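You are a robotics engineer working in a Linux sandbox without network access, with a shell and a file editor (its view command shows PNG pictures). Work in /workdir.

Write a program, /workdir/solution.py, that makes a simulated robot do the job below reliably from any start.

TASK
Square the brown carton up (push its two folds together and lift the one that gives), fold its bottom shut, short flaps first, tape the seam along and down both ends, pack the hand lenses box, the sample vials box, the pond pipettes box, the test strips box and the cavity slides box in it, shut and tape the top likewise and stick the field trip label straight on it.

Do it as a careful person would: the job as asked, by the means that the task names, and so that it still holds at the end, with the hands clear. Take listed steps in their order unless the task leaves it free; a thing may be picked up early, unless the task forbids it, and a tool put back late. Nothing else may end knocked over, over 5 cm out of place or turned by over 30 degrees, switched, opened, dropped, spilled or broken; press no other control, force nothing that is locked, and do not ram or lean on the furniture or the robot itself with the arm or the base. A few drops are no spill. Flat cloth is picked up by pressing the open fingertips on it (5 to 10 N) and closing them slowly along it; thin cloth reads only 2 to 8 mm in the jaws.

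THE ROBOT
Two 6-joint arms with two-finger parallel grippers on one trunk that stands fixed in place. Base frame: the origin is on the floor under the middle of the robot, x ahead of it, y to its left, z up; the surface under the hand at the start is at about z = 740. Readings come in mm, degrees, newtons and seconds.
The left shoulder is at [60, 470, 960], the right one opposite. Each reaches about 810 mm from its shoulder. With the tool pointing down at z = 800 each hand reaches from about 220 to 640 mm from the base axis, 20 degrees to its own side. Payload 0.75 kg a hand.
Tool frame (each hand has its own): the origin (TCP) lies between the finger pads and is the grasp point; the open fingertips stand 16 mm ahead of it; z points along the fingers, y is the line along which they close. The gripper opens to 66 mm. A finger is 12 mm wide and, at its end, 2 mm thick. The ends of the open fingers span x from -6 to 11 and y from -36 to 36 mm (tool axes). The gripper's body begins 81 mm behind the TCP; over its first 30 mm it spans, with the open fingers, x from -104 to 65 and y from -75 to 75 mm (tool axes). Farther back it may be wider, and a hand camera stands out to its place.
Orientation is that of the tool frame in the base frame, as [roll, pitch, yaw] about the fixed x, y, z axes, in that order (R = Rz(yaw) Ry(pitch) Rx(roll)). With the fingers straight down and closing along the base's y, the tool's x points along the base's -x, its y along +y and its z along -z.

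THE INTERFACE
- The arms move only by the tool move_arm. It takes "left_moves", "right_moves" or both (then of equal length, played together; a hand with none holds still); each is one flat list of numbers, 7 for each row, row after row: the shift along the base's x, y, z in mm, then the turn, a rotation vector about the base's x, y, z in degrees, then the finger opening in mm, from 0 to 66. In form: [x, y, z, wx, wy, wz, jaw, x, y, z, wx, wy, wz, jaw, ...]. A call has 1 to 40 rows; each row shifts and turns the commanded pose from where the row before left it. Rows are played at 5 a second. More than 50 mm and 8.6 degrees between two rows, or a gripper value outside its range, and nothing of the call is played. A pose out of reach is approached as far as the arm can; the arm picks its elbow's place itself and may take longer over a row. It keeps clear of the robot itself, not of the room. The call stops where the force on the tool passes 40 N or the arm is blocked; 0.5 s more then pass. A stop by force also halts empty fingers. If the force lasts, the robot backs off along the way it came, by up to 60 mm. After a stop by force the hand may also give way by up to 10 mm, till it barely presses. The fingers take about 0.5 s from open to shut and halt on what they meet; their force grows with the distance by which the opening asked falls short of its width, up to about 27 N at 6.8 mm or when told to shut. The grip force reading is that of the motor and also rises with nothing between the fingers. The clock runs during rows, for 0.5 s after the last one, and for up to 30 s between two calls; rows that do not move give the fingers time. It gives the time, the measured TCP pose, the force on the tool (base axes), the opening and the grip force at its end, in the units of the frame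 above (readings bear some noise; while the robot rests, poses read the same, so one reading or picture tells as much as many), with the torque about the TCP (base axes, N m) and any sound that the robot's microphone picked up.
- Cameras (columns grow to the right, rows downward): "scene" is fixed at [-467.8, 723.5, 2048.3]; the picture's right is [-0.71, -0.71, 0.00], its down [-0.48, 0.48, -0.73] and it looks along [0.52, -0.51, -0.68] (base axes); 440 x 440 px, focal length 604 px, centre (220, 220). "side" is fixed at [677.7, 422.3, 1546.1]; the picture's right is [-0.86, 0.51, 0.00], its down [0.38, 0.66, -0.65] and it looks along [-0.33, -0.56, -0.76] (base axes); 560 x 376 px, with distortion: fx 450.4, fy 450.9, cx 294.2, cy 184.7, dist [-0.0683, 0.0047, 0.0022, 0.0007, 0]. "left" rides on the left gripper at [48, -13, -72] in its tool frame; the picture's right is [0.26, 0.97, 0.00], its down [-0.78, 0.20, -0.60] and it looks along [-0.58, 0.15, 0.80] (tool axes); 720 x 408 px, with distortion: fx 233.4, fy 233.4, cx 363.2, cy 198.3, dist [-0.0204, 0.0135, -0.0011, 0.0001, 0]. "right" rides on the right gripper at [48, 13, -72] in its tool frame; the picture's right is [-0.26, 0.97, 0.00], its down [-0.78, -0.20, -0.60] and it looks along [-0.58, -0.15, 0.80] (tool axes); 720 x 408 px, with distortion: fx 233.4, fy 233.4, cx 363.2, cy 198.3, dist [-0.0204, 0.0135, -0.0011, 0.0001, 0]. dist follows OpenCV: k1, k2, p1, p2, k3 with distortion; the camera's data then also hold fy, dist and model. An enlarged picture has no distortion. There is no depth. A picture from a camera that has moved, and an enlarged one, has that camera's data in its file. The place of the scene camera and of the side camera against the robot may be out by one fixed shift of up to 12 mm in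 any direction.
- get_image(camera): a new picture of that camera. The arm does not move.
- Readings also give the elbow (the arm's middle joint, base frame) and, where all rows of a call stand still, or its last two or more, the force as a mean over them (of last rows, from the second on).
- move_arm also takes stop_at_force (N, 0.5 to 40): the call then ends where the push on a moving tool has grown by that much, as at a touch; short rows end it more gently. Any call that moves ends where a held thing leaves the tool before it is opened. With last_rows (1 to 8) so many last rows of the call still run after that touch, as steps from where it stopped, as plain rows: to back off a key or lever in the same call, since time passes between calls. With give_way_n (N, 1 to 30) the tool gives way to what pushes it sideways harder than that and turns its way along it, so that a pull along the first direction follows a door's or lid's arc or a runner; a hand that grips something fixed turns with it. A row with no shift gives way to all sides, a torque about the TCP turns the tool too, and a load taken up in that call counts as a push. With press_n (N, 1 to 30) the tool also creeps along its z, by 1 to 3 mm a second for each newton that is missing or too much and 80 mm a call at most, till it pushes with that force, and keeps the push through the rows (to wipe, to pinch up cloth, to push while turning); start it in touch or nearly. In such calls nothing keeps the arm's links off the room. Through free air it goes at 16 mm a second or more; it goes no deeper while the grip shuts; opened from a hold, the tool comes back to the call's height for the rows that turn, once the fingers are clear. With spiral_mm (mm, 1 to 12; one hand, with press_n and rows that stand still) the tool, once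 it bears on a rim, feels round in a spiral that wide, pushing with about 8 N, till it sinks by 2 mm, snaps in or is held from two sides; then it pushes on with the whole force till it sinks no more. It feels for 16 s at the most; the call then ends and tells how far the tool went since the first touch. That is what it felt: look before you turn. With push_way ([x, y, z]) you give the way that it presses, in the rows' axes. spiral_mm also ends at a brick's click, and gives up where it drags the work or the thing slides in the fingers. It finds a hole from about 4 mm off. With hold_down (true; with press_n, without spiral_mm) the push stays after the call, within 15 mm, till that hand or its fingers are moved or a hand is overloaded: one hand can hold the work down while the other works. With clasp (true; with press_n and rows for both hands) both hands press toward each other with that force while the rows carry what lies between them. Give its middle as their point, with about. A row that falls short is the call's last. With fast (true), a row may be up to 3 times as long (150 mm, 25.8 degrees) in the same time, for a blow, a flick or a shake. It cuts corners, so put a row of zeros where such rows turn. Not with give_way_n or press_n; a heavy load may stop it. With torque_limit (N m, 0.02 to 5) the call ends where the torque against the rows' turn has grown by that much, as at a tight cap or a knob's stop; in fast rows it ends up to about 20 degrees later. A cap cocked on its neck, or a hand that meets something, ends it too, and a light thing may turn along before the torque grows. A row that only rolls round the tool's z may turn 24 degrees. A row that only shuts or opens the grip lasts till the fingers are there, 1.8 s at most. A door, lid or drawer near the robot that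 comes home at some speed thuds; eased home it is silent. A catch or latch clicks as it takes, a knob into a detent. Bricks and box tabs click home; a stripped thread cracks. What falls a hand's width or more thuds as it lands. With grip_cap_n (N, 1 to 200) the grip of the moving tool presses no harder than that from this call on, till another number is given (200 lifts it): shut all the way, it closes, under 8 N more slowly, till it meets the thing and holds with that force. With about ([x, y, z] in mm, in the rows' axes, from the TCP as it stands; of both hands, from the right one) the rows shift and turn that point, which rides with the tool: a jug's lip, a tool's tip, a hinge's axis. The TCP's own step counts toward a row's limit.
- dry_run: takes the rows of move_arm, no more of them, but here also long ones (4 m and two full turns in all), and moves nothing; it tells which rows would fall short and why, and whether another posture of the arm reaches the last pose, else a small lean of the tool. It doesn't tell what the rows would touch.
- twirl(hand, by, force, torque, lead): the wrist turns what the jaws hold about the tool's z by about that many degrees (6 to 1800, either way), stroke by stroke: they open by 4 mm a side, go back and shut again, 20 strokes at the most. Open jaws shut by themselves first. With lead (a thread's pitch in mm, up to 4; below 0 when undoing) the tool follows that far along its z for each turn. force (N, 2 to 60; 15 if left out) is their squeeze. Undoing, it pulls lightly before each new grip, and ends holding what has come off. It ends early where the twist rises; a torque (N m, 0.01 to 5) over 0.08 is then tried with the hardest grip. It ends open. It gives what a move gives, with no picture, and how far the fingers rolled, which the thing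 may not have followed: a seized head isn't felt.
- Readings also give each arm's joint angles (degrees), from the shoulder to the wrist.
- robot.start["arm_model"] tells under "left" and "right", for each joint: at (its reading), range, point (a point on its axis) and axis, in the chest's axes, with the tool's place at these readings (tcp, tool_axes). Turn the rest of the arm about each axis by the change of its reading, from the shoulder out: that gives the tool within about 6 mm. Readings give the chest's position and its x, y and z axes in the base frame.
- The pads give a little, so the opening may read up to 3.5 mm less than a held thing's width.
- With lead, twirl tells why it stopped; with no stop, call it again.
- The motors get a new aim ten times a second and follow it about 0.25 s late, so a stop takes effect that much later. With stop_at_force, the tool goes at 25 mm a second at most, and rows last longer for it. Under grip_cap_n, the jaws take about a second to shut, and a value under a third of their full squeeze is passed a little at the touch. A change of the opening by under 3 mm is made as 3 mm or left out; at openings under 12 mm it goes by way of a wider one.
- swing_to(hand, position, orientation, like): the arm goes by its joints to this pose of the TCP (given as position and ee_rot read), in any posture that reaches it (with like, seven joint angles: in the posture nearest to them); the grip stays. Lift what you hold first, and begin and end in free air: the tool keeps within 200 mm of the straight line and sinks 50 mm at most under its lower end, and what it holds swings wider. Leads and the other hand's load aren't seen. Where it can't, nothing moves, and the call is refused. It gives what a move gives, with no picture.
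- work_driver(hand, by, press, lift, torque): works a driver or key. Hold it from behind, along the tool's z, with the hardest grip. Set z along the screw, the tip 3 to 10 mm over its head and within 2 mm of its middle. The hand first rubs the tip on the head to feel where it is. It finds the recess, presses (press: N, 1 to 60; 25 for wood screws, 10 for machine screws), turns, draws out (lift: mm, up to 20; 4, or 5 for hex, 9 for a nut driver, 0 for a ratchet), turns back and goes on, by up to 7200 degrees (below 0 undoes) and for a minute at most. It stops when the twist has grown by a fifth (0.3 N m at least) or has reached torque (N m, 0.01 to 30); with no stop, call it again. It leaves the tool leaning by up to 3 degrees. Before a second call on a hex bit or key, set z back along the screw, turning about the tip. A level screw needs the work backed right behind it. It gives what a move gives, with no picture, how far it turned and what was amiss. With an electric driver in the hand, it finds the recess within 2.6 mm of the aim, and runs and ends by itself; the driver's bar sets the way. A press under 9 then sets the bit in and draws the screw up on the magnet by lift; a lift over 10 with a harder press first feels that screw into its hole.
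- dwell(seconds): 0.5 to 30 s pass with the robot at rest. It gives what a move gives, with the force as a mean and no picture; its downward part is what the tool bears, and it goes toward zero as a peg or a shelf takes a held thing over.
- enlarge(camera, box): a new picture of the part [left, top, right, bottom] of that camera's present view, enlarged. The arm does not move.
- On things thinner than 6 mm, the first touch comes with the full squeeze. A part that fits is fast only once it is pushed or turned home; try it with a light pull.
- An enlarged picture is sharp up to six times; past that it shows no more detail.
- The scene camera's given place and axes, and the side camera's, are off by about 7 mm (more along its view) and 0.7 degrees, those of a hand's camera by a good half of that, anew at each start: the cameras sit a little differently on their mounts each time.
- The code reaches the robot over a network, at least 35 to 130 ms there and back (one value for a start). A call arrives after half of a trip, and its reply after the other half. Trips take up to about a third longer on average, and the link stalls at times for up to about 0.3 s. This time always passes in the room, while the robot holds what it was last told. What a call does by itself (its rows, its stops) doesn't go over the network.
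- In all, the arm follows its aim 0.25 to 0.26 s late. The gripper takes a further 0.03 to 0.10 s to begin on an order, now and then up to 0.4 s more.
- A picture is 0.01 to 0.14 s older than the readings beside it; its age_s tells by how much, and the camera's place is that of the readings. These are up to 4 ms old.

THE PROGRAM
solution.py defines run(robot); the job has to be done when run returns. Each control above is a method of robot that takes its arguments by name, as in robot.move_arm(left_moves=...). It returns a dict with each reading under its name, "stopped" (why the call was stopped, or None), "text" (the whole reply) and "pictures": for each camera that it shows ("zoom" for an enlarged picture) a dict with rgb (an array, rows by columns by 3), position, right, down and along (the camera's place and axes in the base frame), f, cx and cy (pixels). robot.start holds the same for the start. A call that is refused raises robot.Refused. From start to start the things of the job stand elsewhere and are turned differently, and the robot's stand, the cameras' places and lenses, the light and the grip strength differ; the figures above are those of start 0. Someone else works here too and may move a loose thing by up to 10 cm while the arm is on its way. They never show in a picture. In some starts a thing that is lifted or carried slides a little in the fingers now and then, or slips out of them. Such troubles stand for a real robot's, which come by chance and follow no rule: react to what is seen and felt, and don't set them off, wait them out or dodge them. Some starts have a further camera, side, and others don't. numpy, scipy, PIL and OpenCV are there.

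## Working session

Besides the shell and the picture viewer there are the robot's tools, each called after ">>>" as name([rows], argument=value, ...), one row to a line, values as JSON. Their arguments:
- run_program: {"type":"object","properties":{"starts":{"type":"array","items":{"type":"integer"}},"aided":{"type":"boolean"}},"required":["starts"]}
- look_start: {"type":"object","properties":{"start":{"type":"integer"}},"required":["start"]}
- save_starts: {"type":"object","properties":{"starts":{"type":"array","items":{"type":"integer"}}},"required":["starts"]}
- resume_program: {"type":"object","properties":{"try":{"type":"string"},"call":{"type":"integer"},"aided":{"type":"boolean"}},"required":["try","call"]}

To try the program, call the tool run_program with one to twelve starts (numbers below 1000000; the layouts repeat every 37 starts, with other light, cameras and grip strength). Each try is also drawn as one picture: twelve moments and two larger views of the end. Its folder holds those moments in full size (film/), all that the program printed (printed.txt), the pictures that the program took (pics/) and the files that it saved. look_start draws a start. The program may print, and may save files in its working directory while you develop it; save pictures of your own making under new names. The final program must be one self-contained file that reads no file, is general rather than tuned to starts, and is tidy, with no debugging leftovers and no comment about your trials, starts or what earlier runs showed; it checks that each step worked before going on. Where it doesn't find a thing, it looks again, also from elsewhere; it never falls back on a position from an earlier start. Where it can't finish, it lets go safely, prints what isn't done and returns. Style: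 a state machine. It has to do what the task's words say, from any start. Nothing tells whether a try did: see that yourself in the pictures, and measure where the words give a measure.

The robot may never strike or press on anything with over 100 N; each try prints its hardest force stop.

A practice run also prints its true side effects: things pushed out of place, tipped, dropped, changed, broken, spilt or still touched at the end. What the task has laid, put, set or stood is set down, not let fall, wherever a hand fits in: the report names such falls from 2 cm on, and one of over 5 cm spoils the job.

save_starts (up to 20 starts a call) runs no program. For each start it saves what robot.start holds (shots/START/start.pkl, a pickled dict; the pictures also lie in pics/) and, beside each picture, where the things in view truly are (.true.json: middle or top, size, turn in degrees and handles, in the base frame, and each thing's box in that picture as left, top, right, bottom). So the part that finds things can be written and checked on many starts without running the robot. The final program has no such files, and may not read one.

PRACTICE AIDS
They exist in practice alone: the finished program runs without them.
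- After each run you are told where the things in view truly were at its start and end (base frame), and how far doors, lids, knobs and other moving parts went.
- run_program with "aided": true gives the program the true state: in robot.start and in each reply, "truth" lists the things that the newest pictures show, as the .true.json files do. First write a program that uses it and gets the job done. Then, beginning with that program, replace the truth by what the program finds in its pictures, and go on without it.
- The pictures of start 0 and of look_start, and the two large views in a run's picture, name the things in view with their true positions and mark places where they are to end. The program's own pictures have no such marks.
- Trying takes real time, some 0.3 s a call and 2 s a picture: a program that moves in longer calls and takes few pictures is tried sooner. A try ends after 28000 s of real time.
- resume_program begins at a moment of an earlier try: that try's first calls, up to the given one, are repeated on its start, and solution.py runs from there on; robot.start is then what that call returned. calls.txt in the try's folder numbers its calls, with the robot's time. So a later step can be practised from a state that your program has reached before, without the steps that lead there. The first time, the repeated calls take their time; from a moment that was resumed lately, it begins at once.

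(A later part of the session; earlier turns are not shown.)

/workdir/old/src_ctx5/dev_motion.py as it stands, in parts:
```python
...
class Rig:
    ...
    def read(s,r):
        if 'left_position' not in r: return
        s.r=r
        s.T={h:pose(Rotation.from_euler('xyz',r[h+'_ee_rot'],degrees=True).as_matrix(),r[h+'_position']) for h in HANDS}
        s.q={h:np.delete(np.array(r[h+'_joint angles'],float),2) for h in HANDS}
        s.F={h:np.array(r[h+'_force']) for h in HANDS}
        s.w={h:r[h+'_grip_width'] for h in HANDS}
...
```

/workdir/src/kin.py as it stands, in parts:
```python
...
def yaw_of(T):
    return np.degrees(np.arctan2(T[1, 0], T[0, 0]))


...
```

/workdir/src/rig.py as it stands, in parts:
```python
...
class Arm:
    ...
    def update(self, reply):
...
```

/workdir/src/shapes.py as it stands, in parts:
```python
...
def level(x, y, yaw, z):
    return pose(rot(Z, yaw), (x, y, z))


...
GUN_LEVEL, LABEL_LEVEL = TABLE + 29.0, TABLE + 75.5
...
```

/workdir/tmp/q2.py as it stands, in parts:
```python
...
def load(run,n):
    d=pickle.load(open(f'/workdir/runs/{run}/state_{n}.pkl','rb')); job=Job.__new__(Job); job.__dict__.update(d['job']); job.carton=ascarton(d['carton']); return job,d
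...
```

View /workdir/runs/100_start24/film.png

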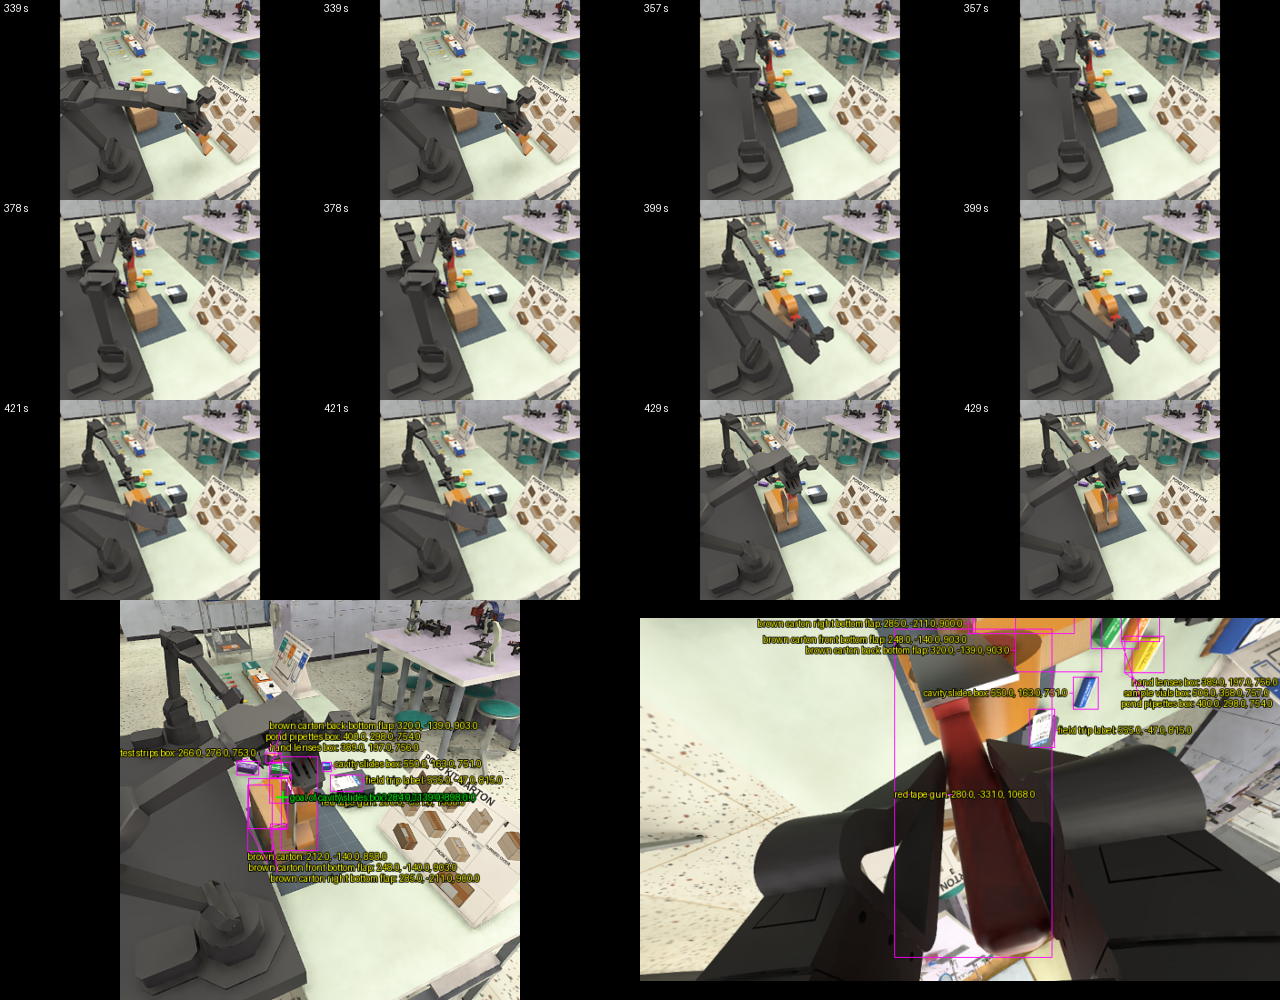

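```bash
cd /workdir && cat src/sight.py src/shapes.py
```

```text
# Hue and its leeway (degrees), and the least saturation, in the plane of log(red / green) and log(green / blue).
PAINTS = {"card": (58, 34, 0.21), "tape": (66, 16, 0.72), "red": (3, 24, 0.3), "mat": (-132, 40, 0.13),
          "hand lenses": (150, 30, 0.27), "sample vials": (84, 13, 0.27), "pond pipettes": (48, 21, 0.33),
          "test strips": (-62, 32, 0.25), "cavity slides": (-126, 28, 0.3)}
TABLE_TINT = vec(-0.06, 0.08)
EDGES = np.array([s for s in itertools.product((-1, 0, 1), repeat=3) if s.count(0) == 1], float)


def ramp(values, low, high):
    return np.clip((values - low) / (high - low), 0, 1).astype(np.float32)


def tint_of(rgb):
    return -np.diff(np.log(rgb + np.float32(8)), axis=-1)


def colour_cast(views):
    """A camera's cast, from how it shows the bare table."""
    spots = np.array([(x, y, TABLE) for x in range(290, 700, 15) for y in range(-660, 420, 15)])
    seen = np.vstack([sample(view.rgb, pixels[view.sees(pixels)]) for view in views for pixels in [view.project(spots)]])
    tints = tint_of(seen[(seen.min(1) > 105) & (seen.max(1) < 245)]) - TABLE_TINT
    tints = tints[np.linalg.norm(tints, axis=1) < 0.25]
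    return np.median(tints, axis=0) if len(tints) > 50 else np.zeros(2)


def paint(view, name):
    """How much each pixel has the colour of this name, from 0 to 1."""
    if name not in view.paints:
        smooth = cv2.GaussianBlur(view.rgb.astype(np.float32), (0, 0), 0.7)
        a, b = np.moveaxis(tint_of(smooth) - view.cast, -1, 0)
        strength, light = np.hypot(a, b), smooth.max(-1)
        if name == "robot":
            found = ramp(strength, 0.22, 0.14) * ramp(light, 125, 95) * (1 - paint(view, "mat") * ramp(light, 50, 70))
        elif name == "white":
            found = ramp(smooth.min(-1), 115, 175)
        elif name == "stripe":
            found = ramp(smooth.min(-1), 90, 130) * ramp(b - a, 0.1, 0.04) * ramp(strength, 0.2, 0.12)
        elif name == "dark":
            found = ramp(light, 150, 110) * ramp(strength, 0.4, 0.3)
        else:
            hue, leeway, least = PAINTS[name]
            off = np.abs(wrap(np.degrees(np.arctan2(b, a)) - hue))
            found = ramp(off, leeway * 1.25, leeway * 0.75) * ramp(strength, least * 0.7, least * 1.4)
        view.paints[name] = found
    return view.paints[name]


def moved(blocks, T):
    return [(into @ inverse(T), half) for into, half in blocks]


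def first_hit(eye, points, blocks):
    """How far along each ray from the eye through a point it meets a block: 1 at the point, infinite if never."""
    if not len(blocks):
        return np.full(len(points), np.inf)
    into, half = map(np.array, zip(*blocks))
    start = (into[:, :3, :3] @ eye + into[:, :3, 3])[..., None]
    way = into[:, :3, :3] @ (points - eye).T + 1e-9
    a, b = (-half[..., None] - start) / way, (half[..., None] - start) / way
    enter, leave = np.minimum(a, b).max(1), np.maximum(a, b).min(1)
    return np.where((enter < leave) & (enter > 0), enter, np.inf).min(0)


def outline(view, own, hiding, spacing):
    """Points on the outline that blocks have in a view: their block, their place in it and in the room, and the way out."""
    into, half = map(np.array, zip(*own))
    eye = into[:, :3, :3] @ view.eye + into[:, :3, 3]
    part, edge = np.nonzero((EDGES * eye[:, None] > half[:, None]).sum(2) == 1)
    along = 1 - np.abs(EDGES[edge])
    counts = np.round(2 * (half[part] * along).sum(1) / spacing).astype(int)
    shares = np.concatenate([(np.arange(n) + 0.5) / max(n, 1) * 2 - 1 for n in counts] + [[]])
    part, edge, along = (np.repeat(a, counts, axis=0) for a in (part, edge, along))
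    local = (EDGES[edge] + along * shares[:, None]) * half[part]
    out = np.cross(along, local - eye[part])
    out *= (np.sign((out * local).sum(1)) / np.linalg.norm(out, axis=1))[:, None]
    points = np.einsum("nji,nj->ni", into[part, :3, :3], local - into[part, :3, 3])
    out = np.einsum("nji,nj->ni", into[part, :3, :3], out)
    keep = view.sees(view.project(points), 4) & (first_hit(view.eye, points - out, hiding) > 0.995)
    for beyond in (1.0, 5.0):
        keep &= np.isinf(first_hit(view.eye, points + beyond * out, own))
    return part[keep], local[keep], points[keep], out[keep]


def find_edges(view, name, points, out, reach):
    """How far out from each point the paint ends, whether it does, and whether the robot is in the way."""
    grain = np.median(np.linalg.norm(points - view.eye, axis=1)) / view.f
    step = max(reach / 24, 0.5 * grain, 0.25)
    wide = int(np.ceil(max(3.5, 2.5 * grain) / step))
    steps = (np.arange(-wide - int(reach / step), wide + int(reach / step)) + 0.5) * step
    pixels = view.project(points[:, None] + steps[:, None] * out[:, None])

    def means(values):
        sums = np.pad(np.cumsum(values, axis=1), ((0, 0), (1, 0)))
        runs = (sums[:, wide:] - sums[:, :-wide]) / wide
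        return runs[:, :-wide], runs[:, wide:]

    inside, outside = means(sample(paint(view, name), pixels))
    blind = ~view.sees(pixels) | (name != "white" and sample(paint(view, "robot"), pixels) > 0.5)
    covered = np.maximum(*means(blind)) > 0.45
    offsets = steps[wide - 1:len(steps) - wide] + step / 2
    drop = (inside - outside) * ~covered
    rows, best = np.arange(len(points)), (drop * (1 - 0.4 * (offsets / reach) ** 2)).argmax(1)
    found = (drop[rows, best] > 0.2 + 0.25 * inside[rows, best]) & (best > 0) & (best < len(offsets) - 1)
    return offsets[best], found, ~found & covered[:, len(offsets) // 2], grain


class Fit:
    """The numbers with which a shape's outlines best meet those in the pictures.

    shape(numbers) lists the parts, each as the name of a paint, its blocks and the blocks that may hide them.
    """

    def __init__(self, views, shape, guess, spread, reach=20.0, spacing=7.0):
        self.views, self.shape, self.spacing = views, shape, spacing
        self.guess, self.spread = np.array(guess, float), np.array(spread, float)
        self.numbers = self.guess.copy()
        while reach > 4:
            self.improve(reach)
            reach *= 0.62
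        self.improve(4.0)
        self.improve(3.5)

    def improve(self, reach):
        size, parts = len(self.numbers), self.shape(self.numbers)
        nudged = [self.shape(self.numbers + d) for d in np.eye(size) * 0.05]
        rows, misses, noise, looked = [np.zeros((0, size + 2 * len(self.views)))], [[]], [[]], 0
        for k, (name, own, hiding) in enumerate(parts):
            frames = np.linalg.inv([[into for into, _ in other[k][1]] for other in nudged])
            for j, view in enumerate(self.views):
                part, local, points, out = outline(view, own, hiding, self.spacing)
                if len(points) < 3:
                    continue
                offsets, found, covered, grain = find_edges(view, name, points, out, reach)
                after = np.einsum("knij,nj->kni", frames[..., :3, :3][:, part], local) + frames[..., :3, 3][:, part]
                row = np.zeros((len(points), rows[0].shape[1]))
                row[:, :size] = ((after - points) * out).sum(2).T / 0.05
                row[:, size + 2 * j:size + 2 * j + 2] = out @ view.place[:3, :2] * view.doubt
                rows.append(row[found])
                misses.append(offsets[found])
                noise.append(np.full(found.sum(), np.hypot(1.5, 1.5 * grain)))
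                looked += np.sum(~covered)
        J, misses, noise = np.vstack(rows), np.concatenate(misses), np.concatenate(noise)
        prior = np.concatenate([self.spread, np.ones(2 * len(self.views))]) ** -2.0
        pull = np.pad(self.guess - self.numbers, (0, 2 * len(self.views))) * prior
        change = np.zeros(len(prior))
        for scale in np.geomspace(reach, max(reach / 6, 1.0), 5):
            weights = 1 / (1 + ((misses - J @ change) / scale) ** 2) ** 2 / noise ** 2
            normal = J.T @ (J * weights[:, None]) + np.diag(prior)
            change = np.linalg.solve(normal, J.T @ (misses * weights) + pull)
        self.numbers = self.numbers + change[:size]
        self.doubts = np.sqrt(np.diag(np.linalg.inv(normal)))[:size]
        self.hits = int(np.sum(np.abs(misses - J @ change) < 2.2))
        self.share, self.score = self.hits / max(looked, 1), 3 * self.hits - 2 * looked


def cover(views, name, points, hiding=()):
    """How much of this paint the views show at each point, and how many of them see the point."""
    total, weight = np.zeros(len(points)), np.zeros(len(points))
    for view in views:
        pixels = view.project(points)
        seen = view.sees(pixels) & (first_hit(view.eye, points, hiding) > 0.999)
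        sight = seen * ramp(view.f / np.linalg.norm(points - view.eye, axis=1), 0.15, 0.6)
        if name != "dark":
            sight = sight * (1 - sample(paint(view, "robot"), pixels))
        total, weight = total + sight * sample(paint(view, name), pixels), weight + sight
    return total / np.maximum(weight, 1e-6), weight


def search(views, parts, yaws, low, high, cell=5.0, taken=()):
    """The level place between two corners where flat patches of paint best show; with it, how well they do.

    Each part is a paint, a height, the blocks that have the paint, and how much it counts.
    """
    xs, ys = (np.arange(a, b, cell) for a, b in zip(low, high))
    floor = np.stack(np.meshgrid(xs, ys, indexing="ij"), -1).reshape(-1, 2)
    radius = max(np.linalg.norm(into[:2, 3]) + np.linalg.norm(half[:2]) for part in parts for into, half in part[2]) + 15
    near = np.arange(-int(radius / cell), int(radius / cell) + 1) * cell
    patch = np.stack(np.meshgrid(near, near, [0.0], indexing="ij"), -1).reshape(-1, 3)
    scores = np.zeros((len(yaws), len(xs), len(ys)))
    for name, height, blocks, counts in parts:
        points = np.column_stack([floor, np.full(len(floor), height)])
        share, weight = cover(views, name, points)
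        shown = share * weight / (weight + 0.3) * (distances(points, taken) > 0 if taken else 1)
        for score, yaw in zip(scores, yaws):
            away = distances(patch @ rot(Z, yaw), blocks).reshape(len(near), -1)
            inside, ring = away <= 0, (away > 3) & (away < 15)
            kernel = inside / inside.sum() - 0.5 * ring / ring.sum()
            score += counts * cv2.filter2D(shown.reshape(len(xs), -1), -1, kernel, borderType=cv2.BORDER_CONSTANT)
    k, i, j = np.unravel_index(scores.argmax(), scores.shape)
    return vec(xs[i], ys[j], yaws[k]), scores.max()


HERE = np.eye(4)


def level(x, y, yaw, z):
    return pose(rot(Z, yaw), (x, y, z))


def disc(middle, radius, thickness):
    half = radius * vec(np.cos(np.pi / 12), np.sin(np.pi / 12), 0) + Z * thickness / 2
    return [block(pose(rot(Z, a), middle), -half, half) for a in range(0, 180, 30)]


def box_looks(name):
    """The coloured part of a box and its white stripe."""
    half = BOXES[name] / 2
    return [block(HERE, -half * (1, 0.56, 1), half)], [block(HERE, -half, half * (1, -0.56, 1))]


def panel_blocks(carton):
    return [block(*panel) for panel in carton.panels().values()]


GUN_HANDLE = [block(HERE, (-152, -30, -11), (-21, -6, 11)), block(HERE, (-152, -26, -15), (-21, -10, 15))]
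GUN_PLATE = [block(HERE, (-37, -40, -30), (130, 29, -24)), block(HERE, (-37, -30, -25), (-19, -6, -13))]
GUN_HUB, GUN_ROLL = disc((38, 9, 25.5), 37, 1), disc((38, 9, 0), 54, 48)
LABEL_WHITE, LABEL_WHOLE = [block(HERE, -LABEL_HALF, LABEL_HALF - 13 * Y)], [block(HERE, -LABEL_HALF, LABEL_HALF)]
FEEDER_TOP = [block(HERE, (-60, -15, -1), (-36, 92, 1)), block(HERE, (36, -15, -1), (60, 92, 1)),
              block(HERE, (-60, 54, -1), (60, 92, 1))]
MAT_TOP = [block(HERE, (-150, -200, -0.5), (150, 200, 0.5))]
GUN_LEVEL, LABEL_LEVEL = TABLE + 29.0, TABLE + 75.5


def fit_level(views, looks, T, spread=(20, 20, 15, 1.0), reach=14.0, hiding=()):
    """Fits a thing that lies level near T. Its looks list a paint, blocks and hiding blocks for each part."""
    def shape(numbers):
        at = level(*numbers)
        return [(name, moved(own, at), moved(others, at) + list(hiding)) for name, own, others in looks]

    fit = Fit(views, shape, (*T[:2, 3], yaw_of(T), T[2, 3]), spread, reach, 5.0)
    fit.pose = level(*fit.numbers[:3], T[2, 3])
    return fit


def stripe_shows(views, name, T, hiding):
    """How well the pictures bear out the white stripe on the top of a box at T, and the coloured sides under it."""
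    half, along = BOXES[name] / 2, np.linspace(-0.9, 0.9, 9)
    stripe = [(x, -0.78, 1) for x in along]
    sides = [(x, y, 0.7) for x in along for y in (-1, 1)] + [(x, -0.8, z) for x in (-1, 1) for z in (0, 0.3, 0.6)]
    hiding, score = [block(T, 0.5 - half, half - 0.5), *hiding], 0.0
    for colour, points, counts in ((name, stripe, -1), ("stripe", stripe, 1), (name, sides, 1)):
        share, weight = cover(views, colour, apply(T, half * points), hiding)
        score += np.sum(weight * (counts * (share - 0.5) - 0.5))
    return score


def fit_box(views, name, T, hiding, trust=0.0):
    """Fits a box near T, either way round; trust favours the way that T has."""
    fits = [fit_level(views, [(name, *box_looks(name))], T @ pose(rot(Z, turn)), hiding=hiding) for turn in (0, 180)]
    scores = [stripe_shows(views, name, fit.pose, hiding) + 20 * fit.share for fit in fits]
    DEV["stripe"] = scores, fits  # dev
    return fits[int(scores[1] > scores[0] + trust)]


def search_box(views, name, low, high, taken=()):
    size = BOXES[name]
    own = [block(HERE, -size * (0.5, 0.42, 0.5), size * (0.5, 0.42, 0.5))]
    at, _ = search(views, [(name, TABLE + size[2] - 6, own, 1.0)], np.arange(0, 180, 10), low, high, taken=taken)
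    return level(*at, TABLE + size[2] / 2)


GUN_LOOKS = [("red", GUN_HANDLE + GUN_HUB, GUN_ROLL)]
LABEL_LOOKS = [("white", LABEL_WHITE, [])]


def search_gun(views, low, high):
    parts = [("red", GUN_LEVEL + 8, GUN_HANDLE, 1.0), ("red", GUN_LEVEL + 26, disc((38, 9, 0), 37, 1), 1.0)]
    return level(*search(views, parts, np.arange(-180, 180, 5), low, high, cell=6.0)[0], GUN_LEVEL)


def search_label(views, low, high):
    parts = [("white", LABEL_LEVEL, LABEL_WHITE, 1.0), ("dark", LABEL_LEVEL, FEEDER_TOP, 1.5)]
    return level(*search(views, parts, np.arange(-160, -19, 7), low, high)[0], LABEL_LEVEL)


def fit_carton(views, guess, reach=20.0, hiding=(), spread=(20, 20, 10), opening=0.0, flaps=(0, 0, 0, 0)):
    """Fits the carton's place and, as far as they are given a spread, its opening and its upper flaps."""
    spreads = np.array([*spread, opening, *flaps], float)
    free = spreads > 0
    every = np.array([guess.x, guess.y, guess.yaw, guess.opening, *guess.flaps[guess.end]])

    def carton(numbers):
        every[free] = numbers
        return guess.but(**dict(zip(("x", "y", "yaw", "opening"), every))).with_flaps(every[4:])

    fit = Fit(views, lambda numbers: [("card", panel_blocks(carton(numbers)), list(hiding))], every[free], spreads[free], reach)
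    fit.carton = carton(fit.numbers)
    return fit


def search_carton(views, guess, low, high, yaws):
    height = guess.pose[2, 3]
    corners = guess.but(x=0, y=0, yaw=0).corners()
    half = np.ptp(corners, axis=0) / 2 if guess.stance == "lying" else vec(LONG, SHORT, WALL) / 2 + CARD
    at, _ = search(views, [("card", height, [block(HERE, -half, half)], 1.0)], yaws, low, high, cell=8.0)
    return guess.but(**dict(zip(("x", "y", "yaw"), at)))


def likeliest_flaps(views, guess):
    """The carton with each upper flap at the angle at which its outline shows best."""
    def showing(carton, side):
        blocks = dict(zip(carton.panels(), panel_blocks(carton)))
        flap, score = list(blocks).index((side, carton.end)), 0.0
        for view in views:
            part, _, points, out = outline(view, list(blocks.values()), [], 7.0)
            if np.sum(part == flap) > 2:
                _, found, covered, _ = find_edges(view, "card", points[part == flap], out[part == flap], 7.0)
                score += found.sum() - 0.7 * np.sum(~found & ~covered)
        return score

    for k in (0, 2, 1, 3):
        angles = guess.flaps[guess.end]
        tried = [guess.with_flaps(np.where(np.arange(4) == k, a, angles)) for a in [angles[k], *range(-70, 91, 10)]]
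        scores = [showing(carton, SIDES[k]) for carton in tried]
        if max(scores) > scores[0] + 8:
            guess = tried[int(np.argmax(scores))]
    return guess


def fit_gun_in_hand(views, tool, guess, spread, reach):
    """Fits how the gun hangs in the jaws: its swing, its pitch, its twist and how far it has slid along and across."""
    def shape(numbers):
        G = tool @ gun_in_hand(*numbers)
        red, roll, plate = (moved(blocks, G) for blocks in (GUN_HANDLE + GUN_HUB, GUN_ROLL, GUN_PLATE))
        return [("red", red, roll + plate), ("tape", roll, red[:2] + plate)]

    return Fit(views, shape, guess, spread, reach, 4.0)


def fit_box_in_hand(views, name, T):
    """Fits how far a held box has slid and tipped in the jaws from the pose T."""
    def place(numbers):
        return T @ pose(rot(Y, numbers[0]), (numbers[1], numbers[2], numbers[3]))

    def shape(numbers):
        return [(name, *(moved(blocks, place(numbers)) for blocks in box_looks(name)))]

    fit = Fit(views, shape, np.zeros(4), (12, 10, 1.5, 4), 14.0, 4.0)
    fit.pose = place(fit.numbers)
    return fit


def fit_label_in_hand(views, T):
    """Fits how a held label is turned and shifted from the pose T, and how far it droops."""
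    def slid(numbers):
        return placed(rot(Z, numbers[0]), LABEL_PINCH, LABEL_PINCH + (numbers[1], numbers[2], 0))

    def shape(numbers):
        drooping = placed(rot(X, -numbers[3]), LABEL_PINCH, LABEL_PINCH + numbers[4] * Z)
        return [("white", moved(LABEL_WHITE, T @ slid(numbers) @ drooping), [])]

    fit = Fit(views, shape, (0, 0, 0, 6, 0), (3, 4, 4, 5, 2), 14.0, 4.0)
    fit.pose = T @ slid(fit.numbers)
    return fit


def band_shows(view, points, across, hiding):
    """By how much a band along these points differs in colour from the card on both sides, as far as it is in sight."""
    spots = np.asarray(points)[:, None] + np.array([-43, -40, -37, -11, -7, 7, 11, 37, 40, 43])[:, None] * across
    pixels = view.project(spots)
    clear = view.sees(pixels) & (first_hit(view.eye, spots.reshape(-1, 3), hiding) > 0.999).reshape(spots.shape[:2])
    colours = np.log(sample(cv2.GaussianBlur(view.rgb, (0, 0), 1.0), pixels) + 8.0)
    rows = (clear & (colours[..., 0] - colours[..., 2] > 0.2)).all(1)
    if rows.sum() < len(points) / 2:
        return 0.0
    first, band, second = (part.mean((0, 1)) for part in np.split(colours[rows], [3, 7], axis=1))
    return min(np.linalg.norm(band - (first + share * (second - first))) for share in np.linspace(0, 1, 5))
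```

```bash
cd /workdir && sed -n 60,132p src/view.py; sed -n 262,285p src/job.py; cat tools/req.py
```

```text
def sample(image, pixels):
    """Bilinear values of an image at an array of pixels."""
    flat = np.asarray(pixels, np.float32).reshape(-1, 2)
    padded = np.zeros((-(-len(flat) // 1024) * 1024 or 1024, 2), np.float32)
    padded[:len(flat)] = flat
    grid = padded.reshape(-1, 1024, 2)
    values = cv2.remap(image, grid[..., 0], grid[..., 1], cv2.INTER_LINEAR, borderMode=cv2.BORDER_REPLICATE)
    return values.reshape(-1, *image.shape[2:])[:len(flat)].reshape(*np.shape(pixels)[:-1], *image.shape[2:])


def match_views(views):
    """Rays of the same spots in pairs of hand pictures: the two views' numbers and the two rays."""
    sift = cv2.SIFT_create(1500, contrastThreshold=0.015)
    spots = []
    for view in views:
        own = [v.rgb.mean(2) for v in views if v.hand == view.hand]
        fingers = (np.percentile(own, 85, axis=0) < 125).astype(np.uint8)
        free = 255 * (1 - cv2.dilate(fingers, np.ones((15, 15), np.uint8)))
        points, looks = sift.detectAndCompute(cv2.cvtColor(view.rgb, cv2.COLOR_RGB2GRAY), free)
        if len(points) < 12:
            spots.append(None)
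            continue
        spots.append((view.local_rays([p.pt for p in points]), np.sqrt(looks / looks.sum(1, keepdims=True))))
    pairs = []
    for i, j in itertools.combinations(range(len(views)), 2):
        if spots[i] is None or spots[j] is None:
            continue
        likeness = spots[i][1] @ spots[j][1].T
        rows, best = np.arange(len(likeness)), likeness.argmax(1)
        second, first = np.partition(likeness, -2, axis=1)[:, -2:].T
        keep = (1 - first < 0.64 * (1 - second)) & (likeness.argmax(0)[best] == rows)
        a, b = spots[i][0][keep], spots[j][0][best[keep]]
        across = np.cross(a @ views[i].place[:3, :3].T, b @ views[j].place[:3, :3].T)
        keep = np.abs(across @ unit(views[i].eye - views[j].eye)) < 0.2
        a, b = a[keep], b[keep]
        if len(a) < 12:
            continue
        _, keep = cv2.findEssentialMat(a[:, :2] / a[:, 2:], b[:, :2] / b[:, 2:], np.eye(3), cv2.RANSAC, 0.999, 1 / 233)
        if keep is not None and keep.sum() >= 12:
            keep = np.flatnonzero(keep)[:120]
            pairs.append((np.full(len(keep), i), np.full(len(keep), j), a[keep], b[keep]))
    if not pairs:
        raise Trouble("the hand cameras show nothing to calibrate on")
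    return [np.concatenate(part) for part in zip(*pairs)]


def calibrate(rig, views):
    """Finds each arm's joint offsets and camera mount, as those that make its pictures agree."""
    first, second, rays_a, rays_b = match_views(views)
    spread = np.tile([2, 0.6, 0.6, 3, 3, 3, 0.3, 0.3, 0.3, 3, 3, 3], 2)

    def adopt(p):
        for arm, values in zip(rig.arms.values(), p.reshape(2, 12)):
            arm.offsets, arm.mount = values[:6].copy(), pose(from_rotvec(values[6:9]), values[9:])
        for view in views:
            view.correct(rig.arms[view.hand].offsets, rig.arms[view.hand].mount)

    def misses(p):
        adopt(p)
        places = np.array([view.place for view in views])
        a = np.einsum("nij,nj->ni", places[first, :3, :3], rays_a)
        b = np.einsum("nij,nj->ni", places[second, :3, :3], rays_b)
        base = places[first, :3, 3] - places[second, :3, 3]
        ca, cb = np.cross(base, a), np.cross(base, b)
        return views[0].f * (ca * b).sum(1) / np.sqrt((ca * ca).sum(1) + (cb * cb).sum(1))

    p = np.zeros(24)
    for scale in (20, 10, 10, 5, 3, 2, 1, 1, 0.6, 0.6, 0.5):
        r = misses(p)
        weight = (1 + (r / scale) ** 2) ** -0.75 / max(scale, 1.5)
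        J = np.column_stack([(misses(p + d) - r) / 1e-3 * weight for d in np.eye(24) * 1e-3])
        p -= np.linalg.solve(J.T @ J + np.diag(spread ** -2.0), J.T @ (r * weight) + p / spread ** 2)
    return np.abs(misses(p))
                self.begin(hand, both([-28], 60)[hand] + both(arc)[hand], SHUT)
            self.confirm_carton()
            rig.move(**both(arc, force=3), step=12, hold=2)
            rig.move(**both([60, 45, 30]), step=15)
            rig.move(**both([20], 70))
            self.find_carton(self.carton.folded(**{side: -0.6 * (most - 12) for side, most in zip(sides, farthest)}), flaps=15.0)
        if max(self.carton.upper.values()) > -12:
            raise Trouble("a top flap still stands in the way")
        return "pack_boxes"

    # The boxes

    def work_zone(self, beyond=63):
        x = self.site("bottom up")["x"]
        return block(HERE, (x - 90, -420, TABLE - 20), (x + beyond, 135, TABLE + 60))

    def plan_carry(self, hand, name, T, places, packing=False):
        """A grip that serves on the box at T and at one of the places, or None."""
        others, fingers = self.things(name)[1:], hand_skin(OPEN)

        def free(tool, room):
            return (best_posture(hand, [shifted(tool, 60 * Z), tool])[1] > 3 and apply(tool, fingers)[:, 2].min() > TABLE + 2
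                    and all(clearance(apply(shifted(tool, z * Z), fingers), others) > room for z in (0, 20, 40, 60)))

# replay saved vision queries: req.py 'RUNGLOB' KINDS [a-b]   (import for queries())
import sys; exec(open('/workdir/tools/lib.py').read())
def log(*a,**k):
    if not QUIET: print(*[round(float(x),2) if isinstance(x,(float,np.floating)) else x for x in a])
QUIET=False
class Stub: pass
def queries(pat,kinds=None,lo=0,hi=10**6):
    for run in sorted(glob.glob('/workdir/runs/'+pat)):
        st=sorted(glob.glob(run+'/state_*.pkl'),key=lambda f:int(f.split('_')[-1][:-4]))
        if not st: continue
        d=pickle.load(open(st[-1],'rb')); cache={}
        if 'eyes' not in d: continue
        def view(n):
            if n not in cache:
                if len(cache)>40: cache.clear()
                v=asview(pickle.load(open(f'{run}/pics/v{n:04d}.pkl','rb'))); cache[n]=v
                if v.hand: v.correct(d['arms'][v.hand]['offsets'],d['arms'][v.hand]['mount']); v.cast=d['eyes']['casts'].get(v.hand,v.cast)
            return cache[n]
        for f in sorted(glob.glob(run+'/pics/q*.pkl'),key=lambda f:[int(x) for x in os.path.basename(f)[1:-4].split('_')]):
            n=int(os.path.basename(f)[1:5]); kind,a,ns,T=pickle.load(open(f,'rb'))
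            if (kinds and kind not in kinds) or not lo<=n<=hi: continue
            e=DevEyes.__new__(DevEyes); e.rig=Stub(); e.rig.n=n; e.rig.truth=e.rig.fresh=T; e.seen=[view(k) for k in ns]; e.casts,e.fixes=d['eyes']['casts'],d['eyes']['fixes']
            e.q=lambda kind,*a,e=e:f'#{e.rig.n} '+''.join(v.cam[:2] if not v.hand else v.cam[0].upper() for v in e.seen[-6:])+f' {e.last.hits} {e.last.share:.2f} d{e.last.doubts[:3].max():.1f}'
            e.glance=lambda *a,**k:None; e.look=lambda *a,e=e,**k:e.seen[0]; arm=Stub(); e.rig.right=arm; e.rig.arms={h:arm for h in HANDS}; arm.pose=a[-1] if len(a) else None
            yield os.path.basename(run),n,kind,a,e
def redo(kind,a,e):
    if kind=='carton': return e.carton(ascarton(a[0]),**a[1])
    if kind=='box': return e.box(*a)
    if kind in('gun','label'): return e.level_thing(kind,*a)
    if kind=='hang': return e.gun_in_hand(*a[:2])
    if kind=='held': return e.box_in_hand(*a[:3])
    if kind=='lheld': return e.label_in_hand(*a[:2])
    if kind=='lat': return e.label_at(*a)
    if kind=='tape': e.last=Stub(); e.q=lambda *a:''; return e.bare_places(ascarton(a[0]))
if __name__=='__main__' and sys.argv[0].endswith('req.py'):
    r=[int(x) for x in sys.argv[3].split('-')] if len(sys.argv)>3 else [0,10**6]; last=None
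    for run,n,kind,a,e in queries(sys.argv[1],sys.argv[2].split(','),r[0],r[-1]):
        if run!=last: print('##',run); last=run
        redo(kind,a,e)
```

```bash
cd /workdir && cat tools/lib.py | head -30; ls shots | wc -l; cat tools/fakes.sh; sed -n 1,101p src/model.py | grep -n "GUN\|PINCH\|FINGERTIP" ; grep -n "def best_posture" -A22 src/kin.py src/room.py
```

```text
import os,glob
_c=os.getcwd(); os.chdir('/tmp')
for _f in ['head','kin','rig','view','room','model','moves','sight','shapes','eyes','worker','job','dev']: exec(compile(open(f'/workdir/src/{_f}.py').read(),f'/workdir/src/{_f}.py','exec'))
os.chdir(_c)
def views(run): return [asview(pickle.load(open(f,'rb'))) for f in sorted(glob.glob(f'/workdir/runs/{run}/pics/v*.pkl'))]
def survey(run,n=36):
    d=pickle.load(open(f'/workdir/runs/{run}/state_{n}.pkl','rb')); V=[v for v in views(run) if v.n<=n and v.hand]
    for v in V: v.correct(d['arms'][v.hand]['offsets'],d['arms'][v.hand]['mount'])
    for h in HANDS:
        c=colour_cast([v for v in V if v.hand==h])
        for v in V:
            if v.hand==h: v.cast=c
    return V,d
COL={'card':(170,120,60),'tape':(255,200,120),'red':(255,0,0),'mat':(60,120,160),'hand lenses':(0,220,0),'sample vials':(255,255,0),'pond pipettes':(255,110,0),'test strips':(190,0,255),'cavity slides':(0,0,255),'robot':(0,0,0),'white':(255,255,255)}
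def classes(v):
    im=np.full(v.rgb.shape,150.)
    for k in ('card','mat','white','robot','pond pipettes','tape','red','hand lenses','sample vials','test strips','cavity slides'):
        a=paint(v,k)[...,None]; im=im*(1-a)+a*COL[k]
    return im.astype('uint8')
def overlay(v,parts,reach=4,spacing=7,crop=True,size=400):
    k=2; im=cv2.resize(v.rgb,None,fx=k,fy=k,interpolation=cv2.INTER_CUBIC); allp=[]
    for name,own,hid in parts:
        _,_,P,out=outline(v,own,hid,spacing)
        if len(P)<3: continue
        off,found,cov,g=find_edges(v,name,P,out,reach); px=(v.project(P)+.5)*k-.5; allp.append(px)
        for p,o,f,c in zip(px,off,found,cov): cv2.circle(im,(int(round(p[0])),int(round(p[1]))),2,(0,255,255) if f and abs(o)<2.2 else (255,255,0) if f else (90,90,255) if c else (255,0,255),-1)
    if not allp: return None
    if crop:
        a=np.vstack(allp); c=(a.min(0)+a.max(0))/2; r=int(np.ptp(a,axis=0).max()/2+30)
        im=cv2.resize(cv2.getRectSubPix(im,(2*r,2*r),tuple(map(float,c))),(size,size),interpolation=cv2.INTER_AREA)
37
#!/bin/bash
cd /workdir; A=(${@:-$(seq 0 36)}); n=$((${#A[@]}/2))
(python3 tools/fake.py ${A[@]:0:$n} > tmp/f1.txt 2>&1 & python3 tools/fake.py ${A[@]:$n} > tmp/f2.txt 2>&1; wait); cat tmp/f1.txt tmp/f2.txt | grep -E "^[0-9 ]|Error" | cut -c1-170; cat tmp/f1.txt tmp/f2.txt | grep -c "job is done"
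9:GUN_PARTS = [((-153, -30, -14), (-15, -6, 14)), ((-16, -50, -29), (93, 63, 29)), ((90, -63, -29), (154, -10, 29))]
10:GUN_SKIN = np.vstack([skin(*part) for part in GUN_PARTS])
11:GUN_GRIP, GUN_ROLLER, GUN_NOSE = vec(-78, -18, 0), vec(142, -51, 1), vec(154, 0, -29)
12:GUN_MASS_AT, GUN_WEIGHT, ROLLER_RADIUS = vec(15, -5, 0), 6.0, 12.0
13:FINGERTIP = vec(5, 0, 16.5)
14:PINCH = vec(5, 0, 12)
15:LABEL_HALF, LABEL_BEND, LABEL_PINCH = vec(32, 50, 0.2), vec(0, -17, 0), vec(0, -37, 0)
src/kin.py:154:def best_posture(hand, poses):
src/kin.py-155-    """The joint angles for the first of these poses, and the degrees that the joints keep to spare through all."""
src/kin.py-156-    fine = poses[:1] + [blend(A, B, t) for A, B in zip(poses, poses[1:]) for t in (0.5, 1.0)]
src/kin.py-157-    found = postures(hand, poses[0])
src/kin.py-158-    track = follow(hand, fine, found[0]) if found else None
src/kin.py-159-    return (found[0], min(map(joint_margin, track))) if track else (None, -np.inf)
src/kin.py-160-
src/kin.py-161-
src/kin.py-162-def sag(hand, q):
src/kin.py-163-    """How far each joint hangs below its command under the arm's own weight (degrees)."""
src/kin.py-164-    T, elbow, wrist = forward(hand, q)
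src/kin.py-165-    s, top = SIDE[hand], SHOULDER[hand]
src/kin.py-166-    across, forearm = rot(Z, s * q[0])[:, 1], unit(wrist - elbow)
src/kin.py-167-    masses = [(0.8, top + 0.7 * (elbow - top)), (0.73, elbow + 187 * forearm), (0.67, wrist + 82 * T[:3, 2])]
src/kin.py-168-
src/kin.py-169-    def torque(axis, point, first):
src/kin.py-170-        return sum(axis @ np.cross(at - point, -0.00981 * mass * Z) for mass, at in masses[first:])
src/kin.py-171-
src/kin.py-172-    pitch = rot(forearm, s * q[3]) @ across
src/kin.py-173-    return vec(0, 0.13 * torque(across, top, 0), 0.14 * torque(across, elbow, 1),
src/kin.py-174-               0.7 * torque(s * forearm, wrist, 2), 0.2 * torque(pitch, wrist, 2), 0)
src/kin.py-175-
src/kin.py-176-
```

```bash
cd /workdir && cat src/rig.py
```

```text
HANDS = ("left", "right")
OPEN, SHUT = 66.0, 0.0
TIP = 16.0
TABLE = 740.0
LONGEST_ROW = 47.0, 8.2
FRICTION = vec(0.14, 0.75, 0.35, 0.22, 0.2, 0.17)


class Trouble(Exception):
    """A step has not worked."""


class Arm:
    """One arm: what its motors read, and where it truly is once its offsets are known."""

    def __init__(self, hand, reply):
        self.hand = hand
        self.offsets = np.zeros(6)
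        self.mount = np.eye(4)
        self.jaw = OPEN
        self.update(reply)
        self.restart()

    def update(self, reply):
        turn = Rotation.from_euler("xyz", reply[self.hand + "_ee_rot"], degrees=True).as_matrix()
        self.read = pose(turn, reply[self.hand + "_position"])
        rough = np.delete(np.array(reply[self.hand + "_joint angles"], float), 2)
        fine = nearest_posture(self.hand, self.read, rough)
        self.read_joints = fine if fine is not None and np.abs(fine - rough).max() < 0.3 else rough
        self.force = np.array(reply[self.hand + "_force"], float)
        self.width = reply[self.hand + "_grip_width"]
        self.squeeze = reply[self.hand + "_gripper_force"]

    def restart(self):
        """Takes the place where the arm stands as its command."""
        self.lead = np.zeros(6)
        self.aim = self.read_joints.copy()
        self.sent = self.aim - sag(self.hand, self.aim)
        self.told = forward(self.hand, self.sent)[0]

    def row_to(self, q):
        """The row that takes the command to these joint angles, rounded as the robot rounds it."""
        T = forward(self.hand, q)[0]
        shift, turn = (T - self.told)[:3, 3].round(1), rotvec(T[:3, :3] @ self.told[:3, :3].T).round(2)
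        self.sent, self.told = q, pose(from_rotvec(turn) @ self.told[:3, :3], self.told[:3, 3] + shift)
        return [*shift.tolist(), *turn.tolist(), self.jaw]

    @property
    def joints(self):
        return self.read_joints + self.offsets

    @property
    def pose(self):
        return forward(self.hand, self.joints)[0]

    @property
    def goal_joints(self):
        return self.aim + self.offsets

    @property
    def goal(self):
        return forward(self.hand, self.goal_joints)[0]


class Rig:
    """The robot, moved in true poses."""

    def __init__(self, robot):
        self.robot = robot
        self.arms = {hand: Arm(hand, robot.start) for hand in HANDS}
        self.left, self.right = self.arms["left"], self.arms["right"]
        self.sounds = []

    def call(self, name, **arguments):
        try:
            reply = getattr(self.robot, name)(**arguments)
        except self.robot.Refused as refusal:
            raise Trouble(f"a call was refused: {refusal}") from None
        if "left_position" in reply:
            for arm in self.arms.values():
                arm.update(reply)
        self.sounds += re.findall("[a-z]+", str(reply.get("heard", "")))
        return reply

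    def play(self, tracks, **options):
        """Plays lists of joint angles, as the motors count them."""
        arms, rows = [self.arms[hand] for hand in tracks], []
        last = np.array([arm.sent for arm in arms])
        for ends in map(np.array, zip(*tracks.values())):
            gaps = [gap(forward(hand, a)[0], forward(hand, b)[0]) for hand, a, b in zip(tracks, last, ends)]
            rows += list(np.linspace(last, ends, 2 + int(np.max(np.array(gaps) / LONGEST_ROW)))[1:])
            last = ends
        for first in range(0, len(rows), 40):
            moves = {hand + "_moves": [] for hand in tracks}
            for row in rows[first:first + 40]:
                for arm, q in zip(arms, row):
                    moves[arm.hand + "_moves"] += arm.row_to(q)
            reply = self.call("move_arm", **moves, **options)
            why = reply["stopped"] or next((str(v) for key, v in reply.items() if "out of reach" in key), None)
            if why:
                for arm in arms:
                    arm.restart()
                raise Trouble(f"a move fell short: {why}")

    def drive(self, tracks, hold=0, **options):
        """Plays lists of true joint angles, each joint commanded ahead by what its friction costs."""
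        sent = {}
        for hand, track in tracks.items():
            arm, rows = self.arms[hand], []
            last = arm.goal_joints
            for q in track + [track[-1]] * hold:
                arm.lead = np.clip(arm.lead + 2 * (q - last), -FRICTION, FRICTION)
                arm.aim, last = q - arm.offsets, q
                rows.append(arm.aim - sag(hand, q) + arm.lead)
            sent[hand] = rows
        self.play(sent, **options)

    def move(self, left=None, right=None, step=30.0, turn=6.0, jaw=None, hold=0, **options):
        """Straight moves through a pose or a list of poses for each hand, in steps of so many mm and degrees a row."""
        paths = {hand: [p] if isinstance(p, np.ndarray) else list(p)
                 for hand, p in zip(HANDS, (left, right)) if p is not None}
        for hand, opening in (jaw or {}).items():
            self.arms[hand].jaw = float(opening)
            paths.setdefault(hand, [self.arms[hand].goal])
        tracks = {hand: [self.arms[hand].goal_joints] for hand in paths}
        at = {hand: self.arms[hand].goal for hand in paths}
        for leg in range(max(len(path) for path in paths.values())):
            to = {hand: path[min(leg, len(path) - 1)] for hand, path in paths.items()}
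            gaps = np.array([gap(at[hand], to[hand]) for hand in paths]) / (step, turn)
            count = max(1, int(np.ceil(gaps.max() - 1e-6)))
            for hand, track in tracks.items():
                for k in range(1, count + 1):
                    q = nearest_posture(hand, blend(at[hand], to[hand], k / count), track[-1])
                    if q is None or np.any(q < JOINT_LOW - 3) or np.any(q > JOINT_HIGH + 3):
                        raise Trouble(f"the {hand} arm cannot reach {to[hand][:3, 3].round()}")
                    track.append(q)
            at = to
        self.drive({hand: track[1:] for hand, track in tracks.items()}, hold, **options)

    def sweep(self, ways, hold=0):
        """Moves arms by their joints through lists of true postures."""
        tracks = {hand: [self.arms[hand].goal_joints] for hand in ways}
        for ends in zip(*ways.values()):
            count = 1.0
            for (hand, track), end in zip(tracks.items(), ends):
                poses = [forward(hand, q)[0] for q in np.linspace(track[-1], end, 13)]
                gaps = np.array([gap(A, B) for A, B in zip(poses, poses[1:])]) / (38.0, 6.5)
                count = max(count, 12 * gaps.max(), np.abs(end - track[-1]).max() / 9.0)
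            for track, end in zip(tracks.values(), ends):
                track += list(np.linspace(track[-1], end, int(np.ceil(count)) + 1)[1:])
        self.drive({hand: track[1:] for hand, track in tracks.items()}, hold)

    def settle(self, *hands, tries=2, within=1.0):
        """Works off what the hands still lack of their goals."""
        for _ in range(tries):
            tracks = {}
            for hand in hands:
                arm = self.arms[hand]
                if gap(arm.pose, arm.goal)[0] > within:
                    lack = np.clip(arm.goal_joints - arm.joints, -1.5, 1.5)
                    arm.lead = arm.lead + lack
                    tracks[hand] = [arm.sent + lack]
            if not tracks:
                return
            self.play(tracks)

    def grip(self, hand, opening, rows=3, **options):
        arm = self.arms[hand]
        arm.jaw = float(opening)
        self.play({hand: [arm.sent] * rows}, **options)
        return arm.width

    def look(self, camera, box=None):
        if box is None:
            picture = self.call("get_image", camera=camera)["pictures"][camera]
        else:
            picture = self.call("enlarge", camera=camera, box=[int(v) for v in box])["pictures"]["zoom"]
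        return View(picture, self.arms.get(camera))
```

```bash
cd /workdir && cat tools/fake.py | head -60; cat > tmp/g1.py <<'E'
exec(open('/workdir/tools/lib.py').read())
Gs=[]
for s in range(37):
    T={}
    for f in glob.glob(f'/workdir/shots/{s}/pics/*.true.json'):
        d=json.load(open(f)); d=d['things'] if isinstance(d,dict) else d
        T.update({x['name']:x for x in d})
    if 'red tape gun' in T: Gs.append((s,level(*T['red tape gun']['centre'][:2],T['red tape gun']['yaw'],GUN_LEVEL)))
print(len(Gs))
for s,G in Gs: print(s,G[:2,3],round(yaw_of(G)),end=' | ')
pickle.dump(Gs,open('/workdir/tmp/guns.pkl','wb'))
E
python3 tmp/g1.py
```

```text
# offline dry run of the job with perfect tracking: fake.py START...
import sys; exec(open('/workdir/tools/lib.py').read()); sys.path.insert(0,'/workdir/tools'); from lay import truth
V=len(sys.argv)==2; log=print if V else lambda *a,**k:0; GIVE=GIVE*0; FRICTION=FRICTION*0
class Fake:
    class Refused(Exception): pass
    def __init__(s):
        s.q={h:PARKED[h].copy() for h in HANDS}; s.T={h:forward(h,s.q[h])[0] for h in HANDS}; s.jaw={h:66 for h in HANDS}; s.t=0; s.w=2.3; s.start=s.reply(); s.reset()
    def reset(s): s.m={h:(99,999) for h in HANDS}
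    def reply(s):
        r={'stopped':None,'time_s':s.t,'pictures':{}}
        for h in HANDS:
            q=s.q[h]+sag(h,s.q[h]); T=forward(h,q)[0]
            r.update({h+'_ee_rot':Rotation.from_matrix(T[:3,:3]).as_euler('xyz',degrees=True),h+'_position':T[:3,3],h+'_joint angles':np.insert(q,2,0),h+'_force':np.zeros(3),h+'_grip_width':max(s.jaw[h],s.w),h+'_gripper_force':0})
        return r
    def move_arm(s,**k):
        for h in HANDS:
            for r in np.reshape(k.get(h+'_moves',[]),(-1,7)):
                assert np.linalg.norm(r[:3])<=50 and np.linalg.norm(r[3:6])<=8.6,r
                s.T[h]=pose(from_rotvec(r[3:6])@s.T[h][:3,:3],s.T[h][:3,3]+r[:3]); s.q[h]=nearest_posture(h,s.T[h],s.q[h]); s.jaw[h]=r[6]
                s.m[h]=np.minimum(s.m[h],(joint_margin(s.q[h]),clearance(apply(s.T[h],HAND_SKIN),JOB.things('carton','gun',*[c[0] for c in JOB.carried.values()]))))
        s.t+=.2*max(len(k.get(h+'_moves',[]))/7 for h in HANDS)+.6
        return s.reply()
P=lambda t:pose(rot(Z,t['yaw']),t['centre'])
class FakeEyes:
    def carton(s,g,anywhere=False,**k):
        if not anywhere: return g
        c=TR.get('brown carton',dict(yaw=-90,centre=(400,-140,743))); return Carton('lying',*apply(P(c),(70,0,0))[:2],c['yaw'],2)
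    def box(s,name,g,hid):
        if sys._getframe(4).f_code.co_name=='turn_box':
            a=wrap(bearing('left',g[:3,3])-yaw_of(g),180); print(START,'turned',name,g[:2,3],round(a)); g=shifted(g@pose(rot(Z,a*.65)),15*heading(bearing('left',g[:3,3])))
        ROB.w=BOXES[name][1]-1; return g if g is not None else P(TR.get(name+' box',dict(yaw=0,centre=(450,400,755))))
    def level_thing(s,kind,g):
        ROB.w=22 if kind=='gun' else 0
        return g if g is not None else P(TR.get({'gun':'red tape gun','label':'field trip label'}[kind],dict(yaw=10,centre=(420,-560,769))))
    def mat(s,c): return pose(None,(EDGES_.get(START,214)+178,-200,741))
    def gun_in_hand(s,*a,**k): return vec(14,0,0,0,0)
    def label_in_hand(s,h,p): return p
    def label_at(s,L): return L if L[2,3]>825 else None
    def __getattr__(s,n): return lambda *a,**k:None
def peek(*a): pass
trace_gun=peek_label=peek
def failed(job,state,t): print(START,'TROUBLE',state,t); raise Stop
def mark(job,state):
    if V or min(m[0] for m in ROB.m.values())<0 or min(m[1] for m in ROB.m.values())<0: print(START,getattr(job,'prev',''),{h:np.round(m) for h,m in ROB.m.items()},'t%.0f'%ROB.t)
    ROB.reset(); job.prev=state
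    if state!='tape_seam' and state!='put_gun_back': ROB.w=2.3
EDGES_=json.load(open('/workdir/tools/edges.json')) if os.path.exists('/workdir/tools/edges.json') else {}; EDGES_={int(k):v for k,v in EDGES_.items()}
if __name__=='__main__':
    for START in map(int,sys.argv[1:]):
        TR=truth(START); ROB=Fake(); JOB=Job(Rig(ROB),FakeEyes())
        try: JOB.run()
        except Stop: pass
2
2 [ 435. -603.] 5 | 29 [ 383. -589.] 11 | 
```

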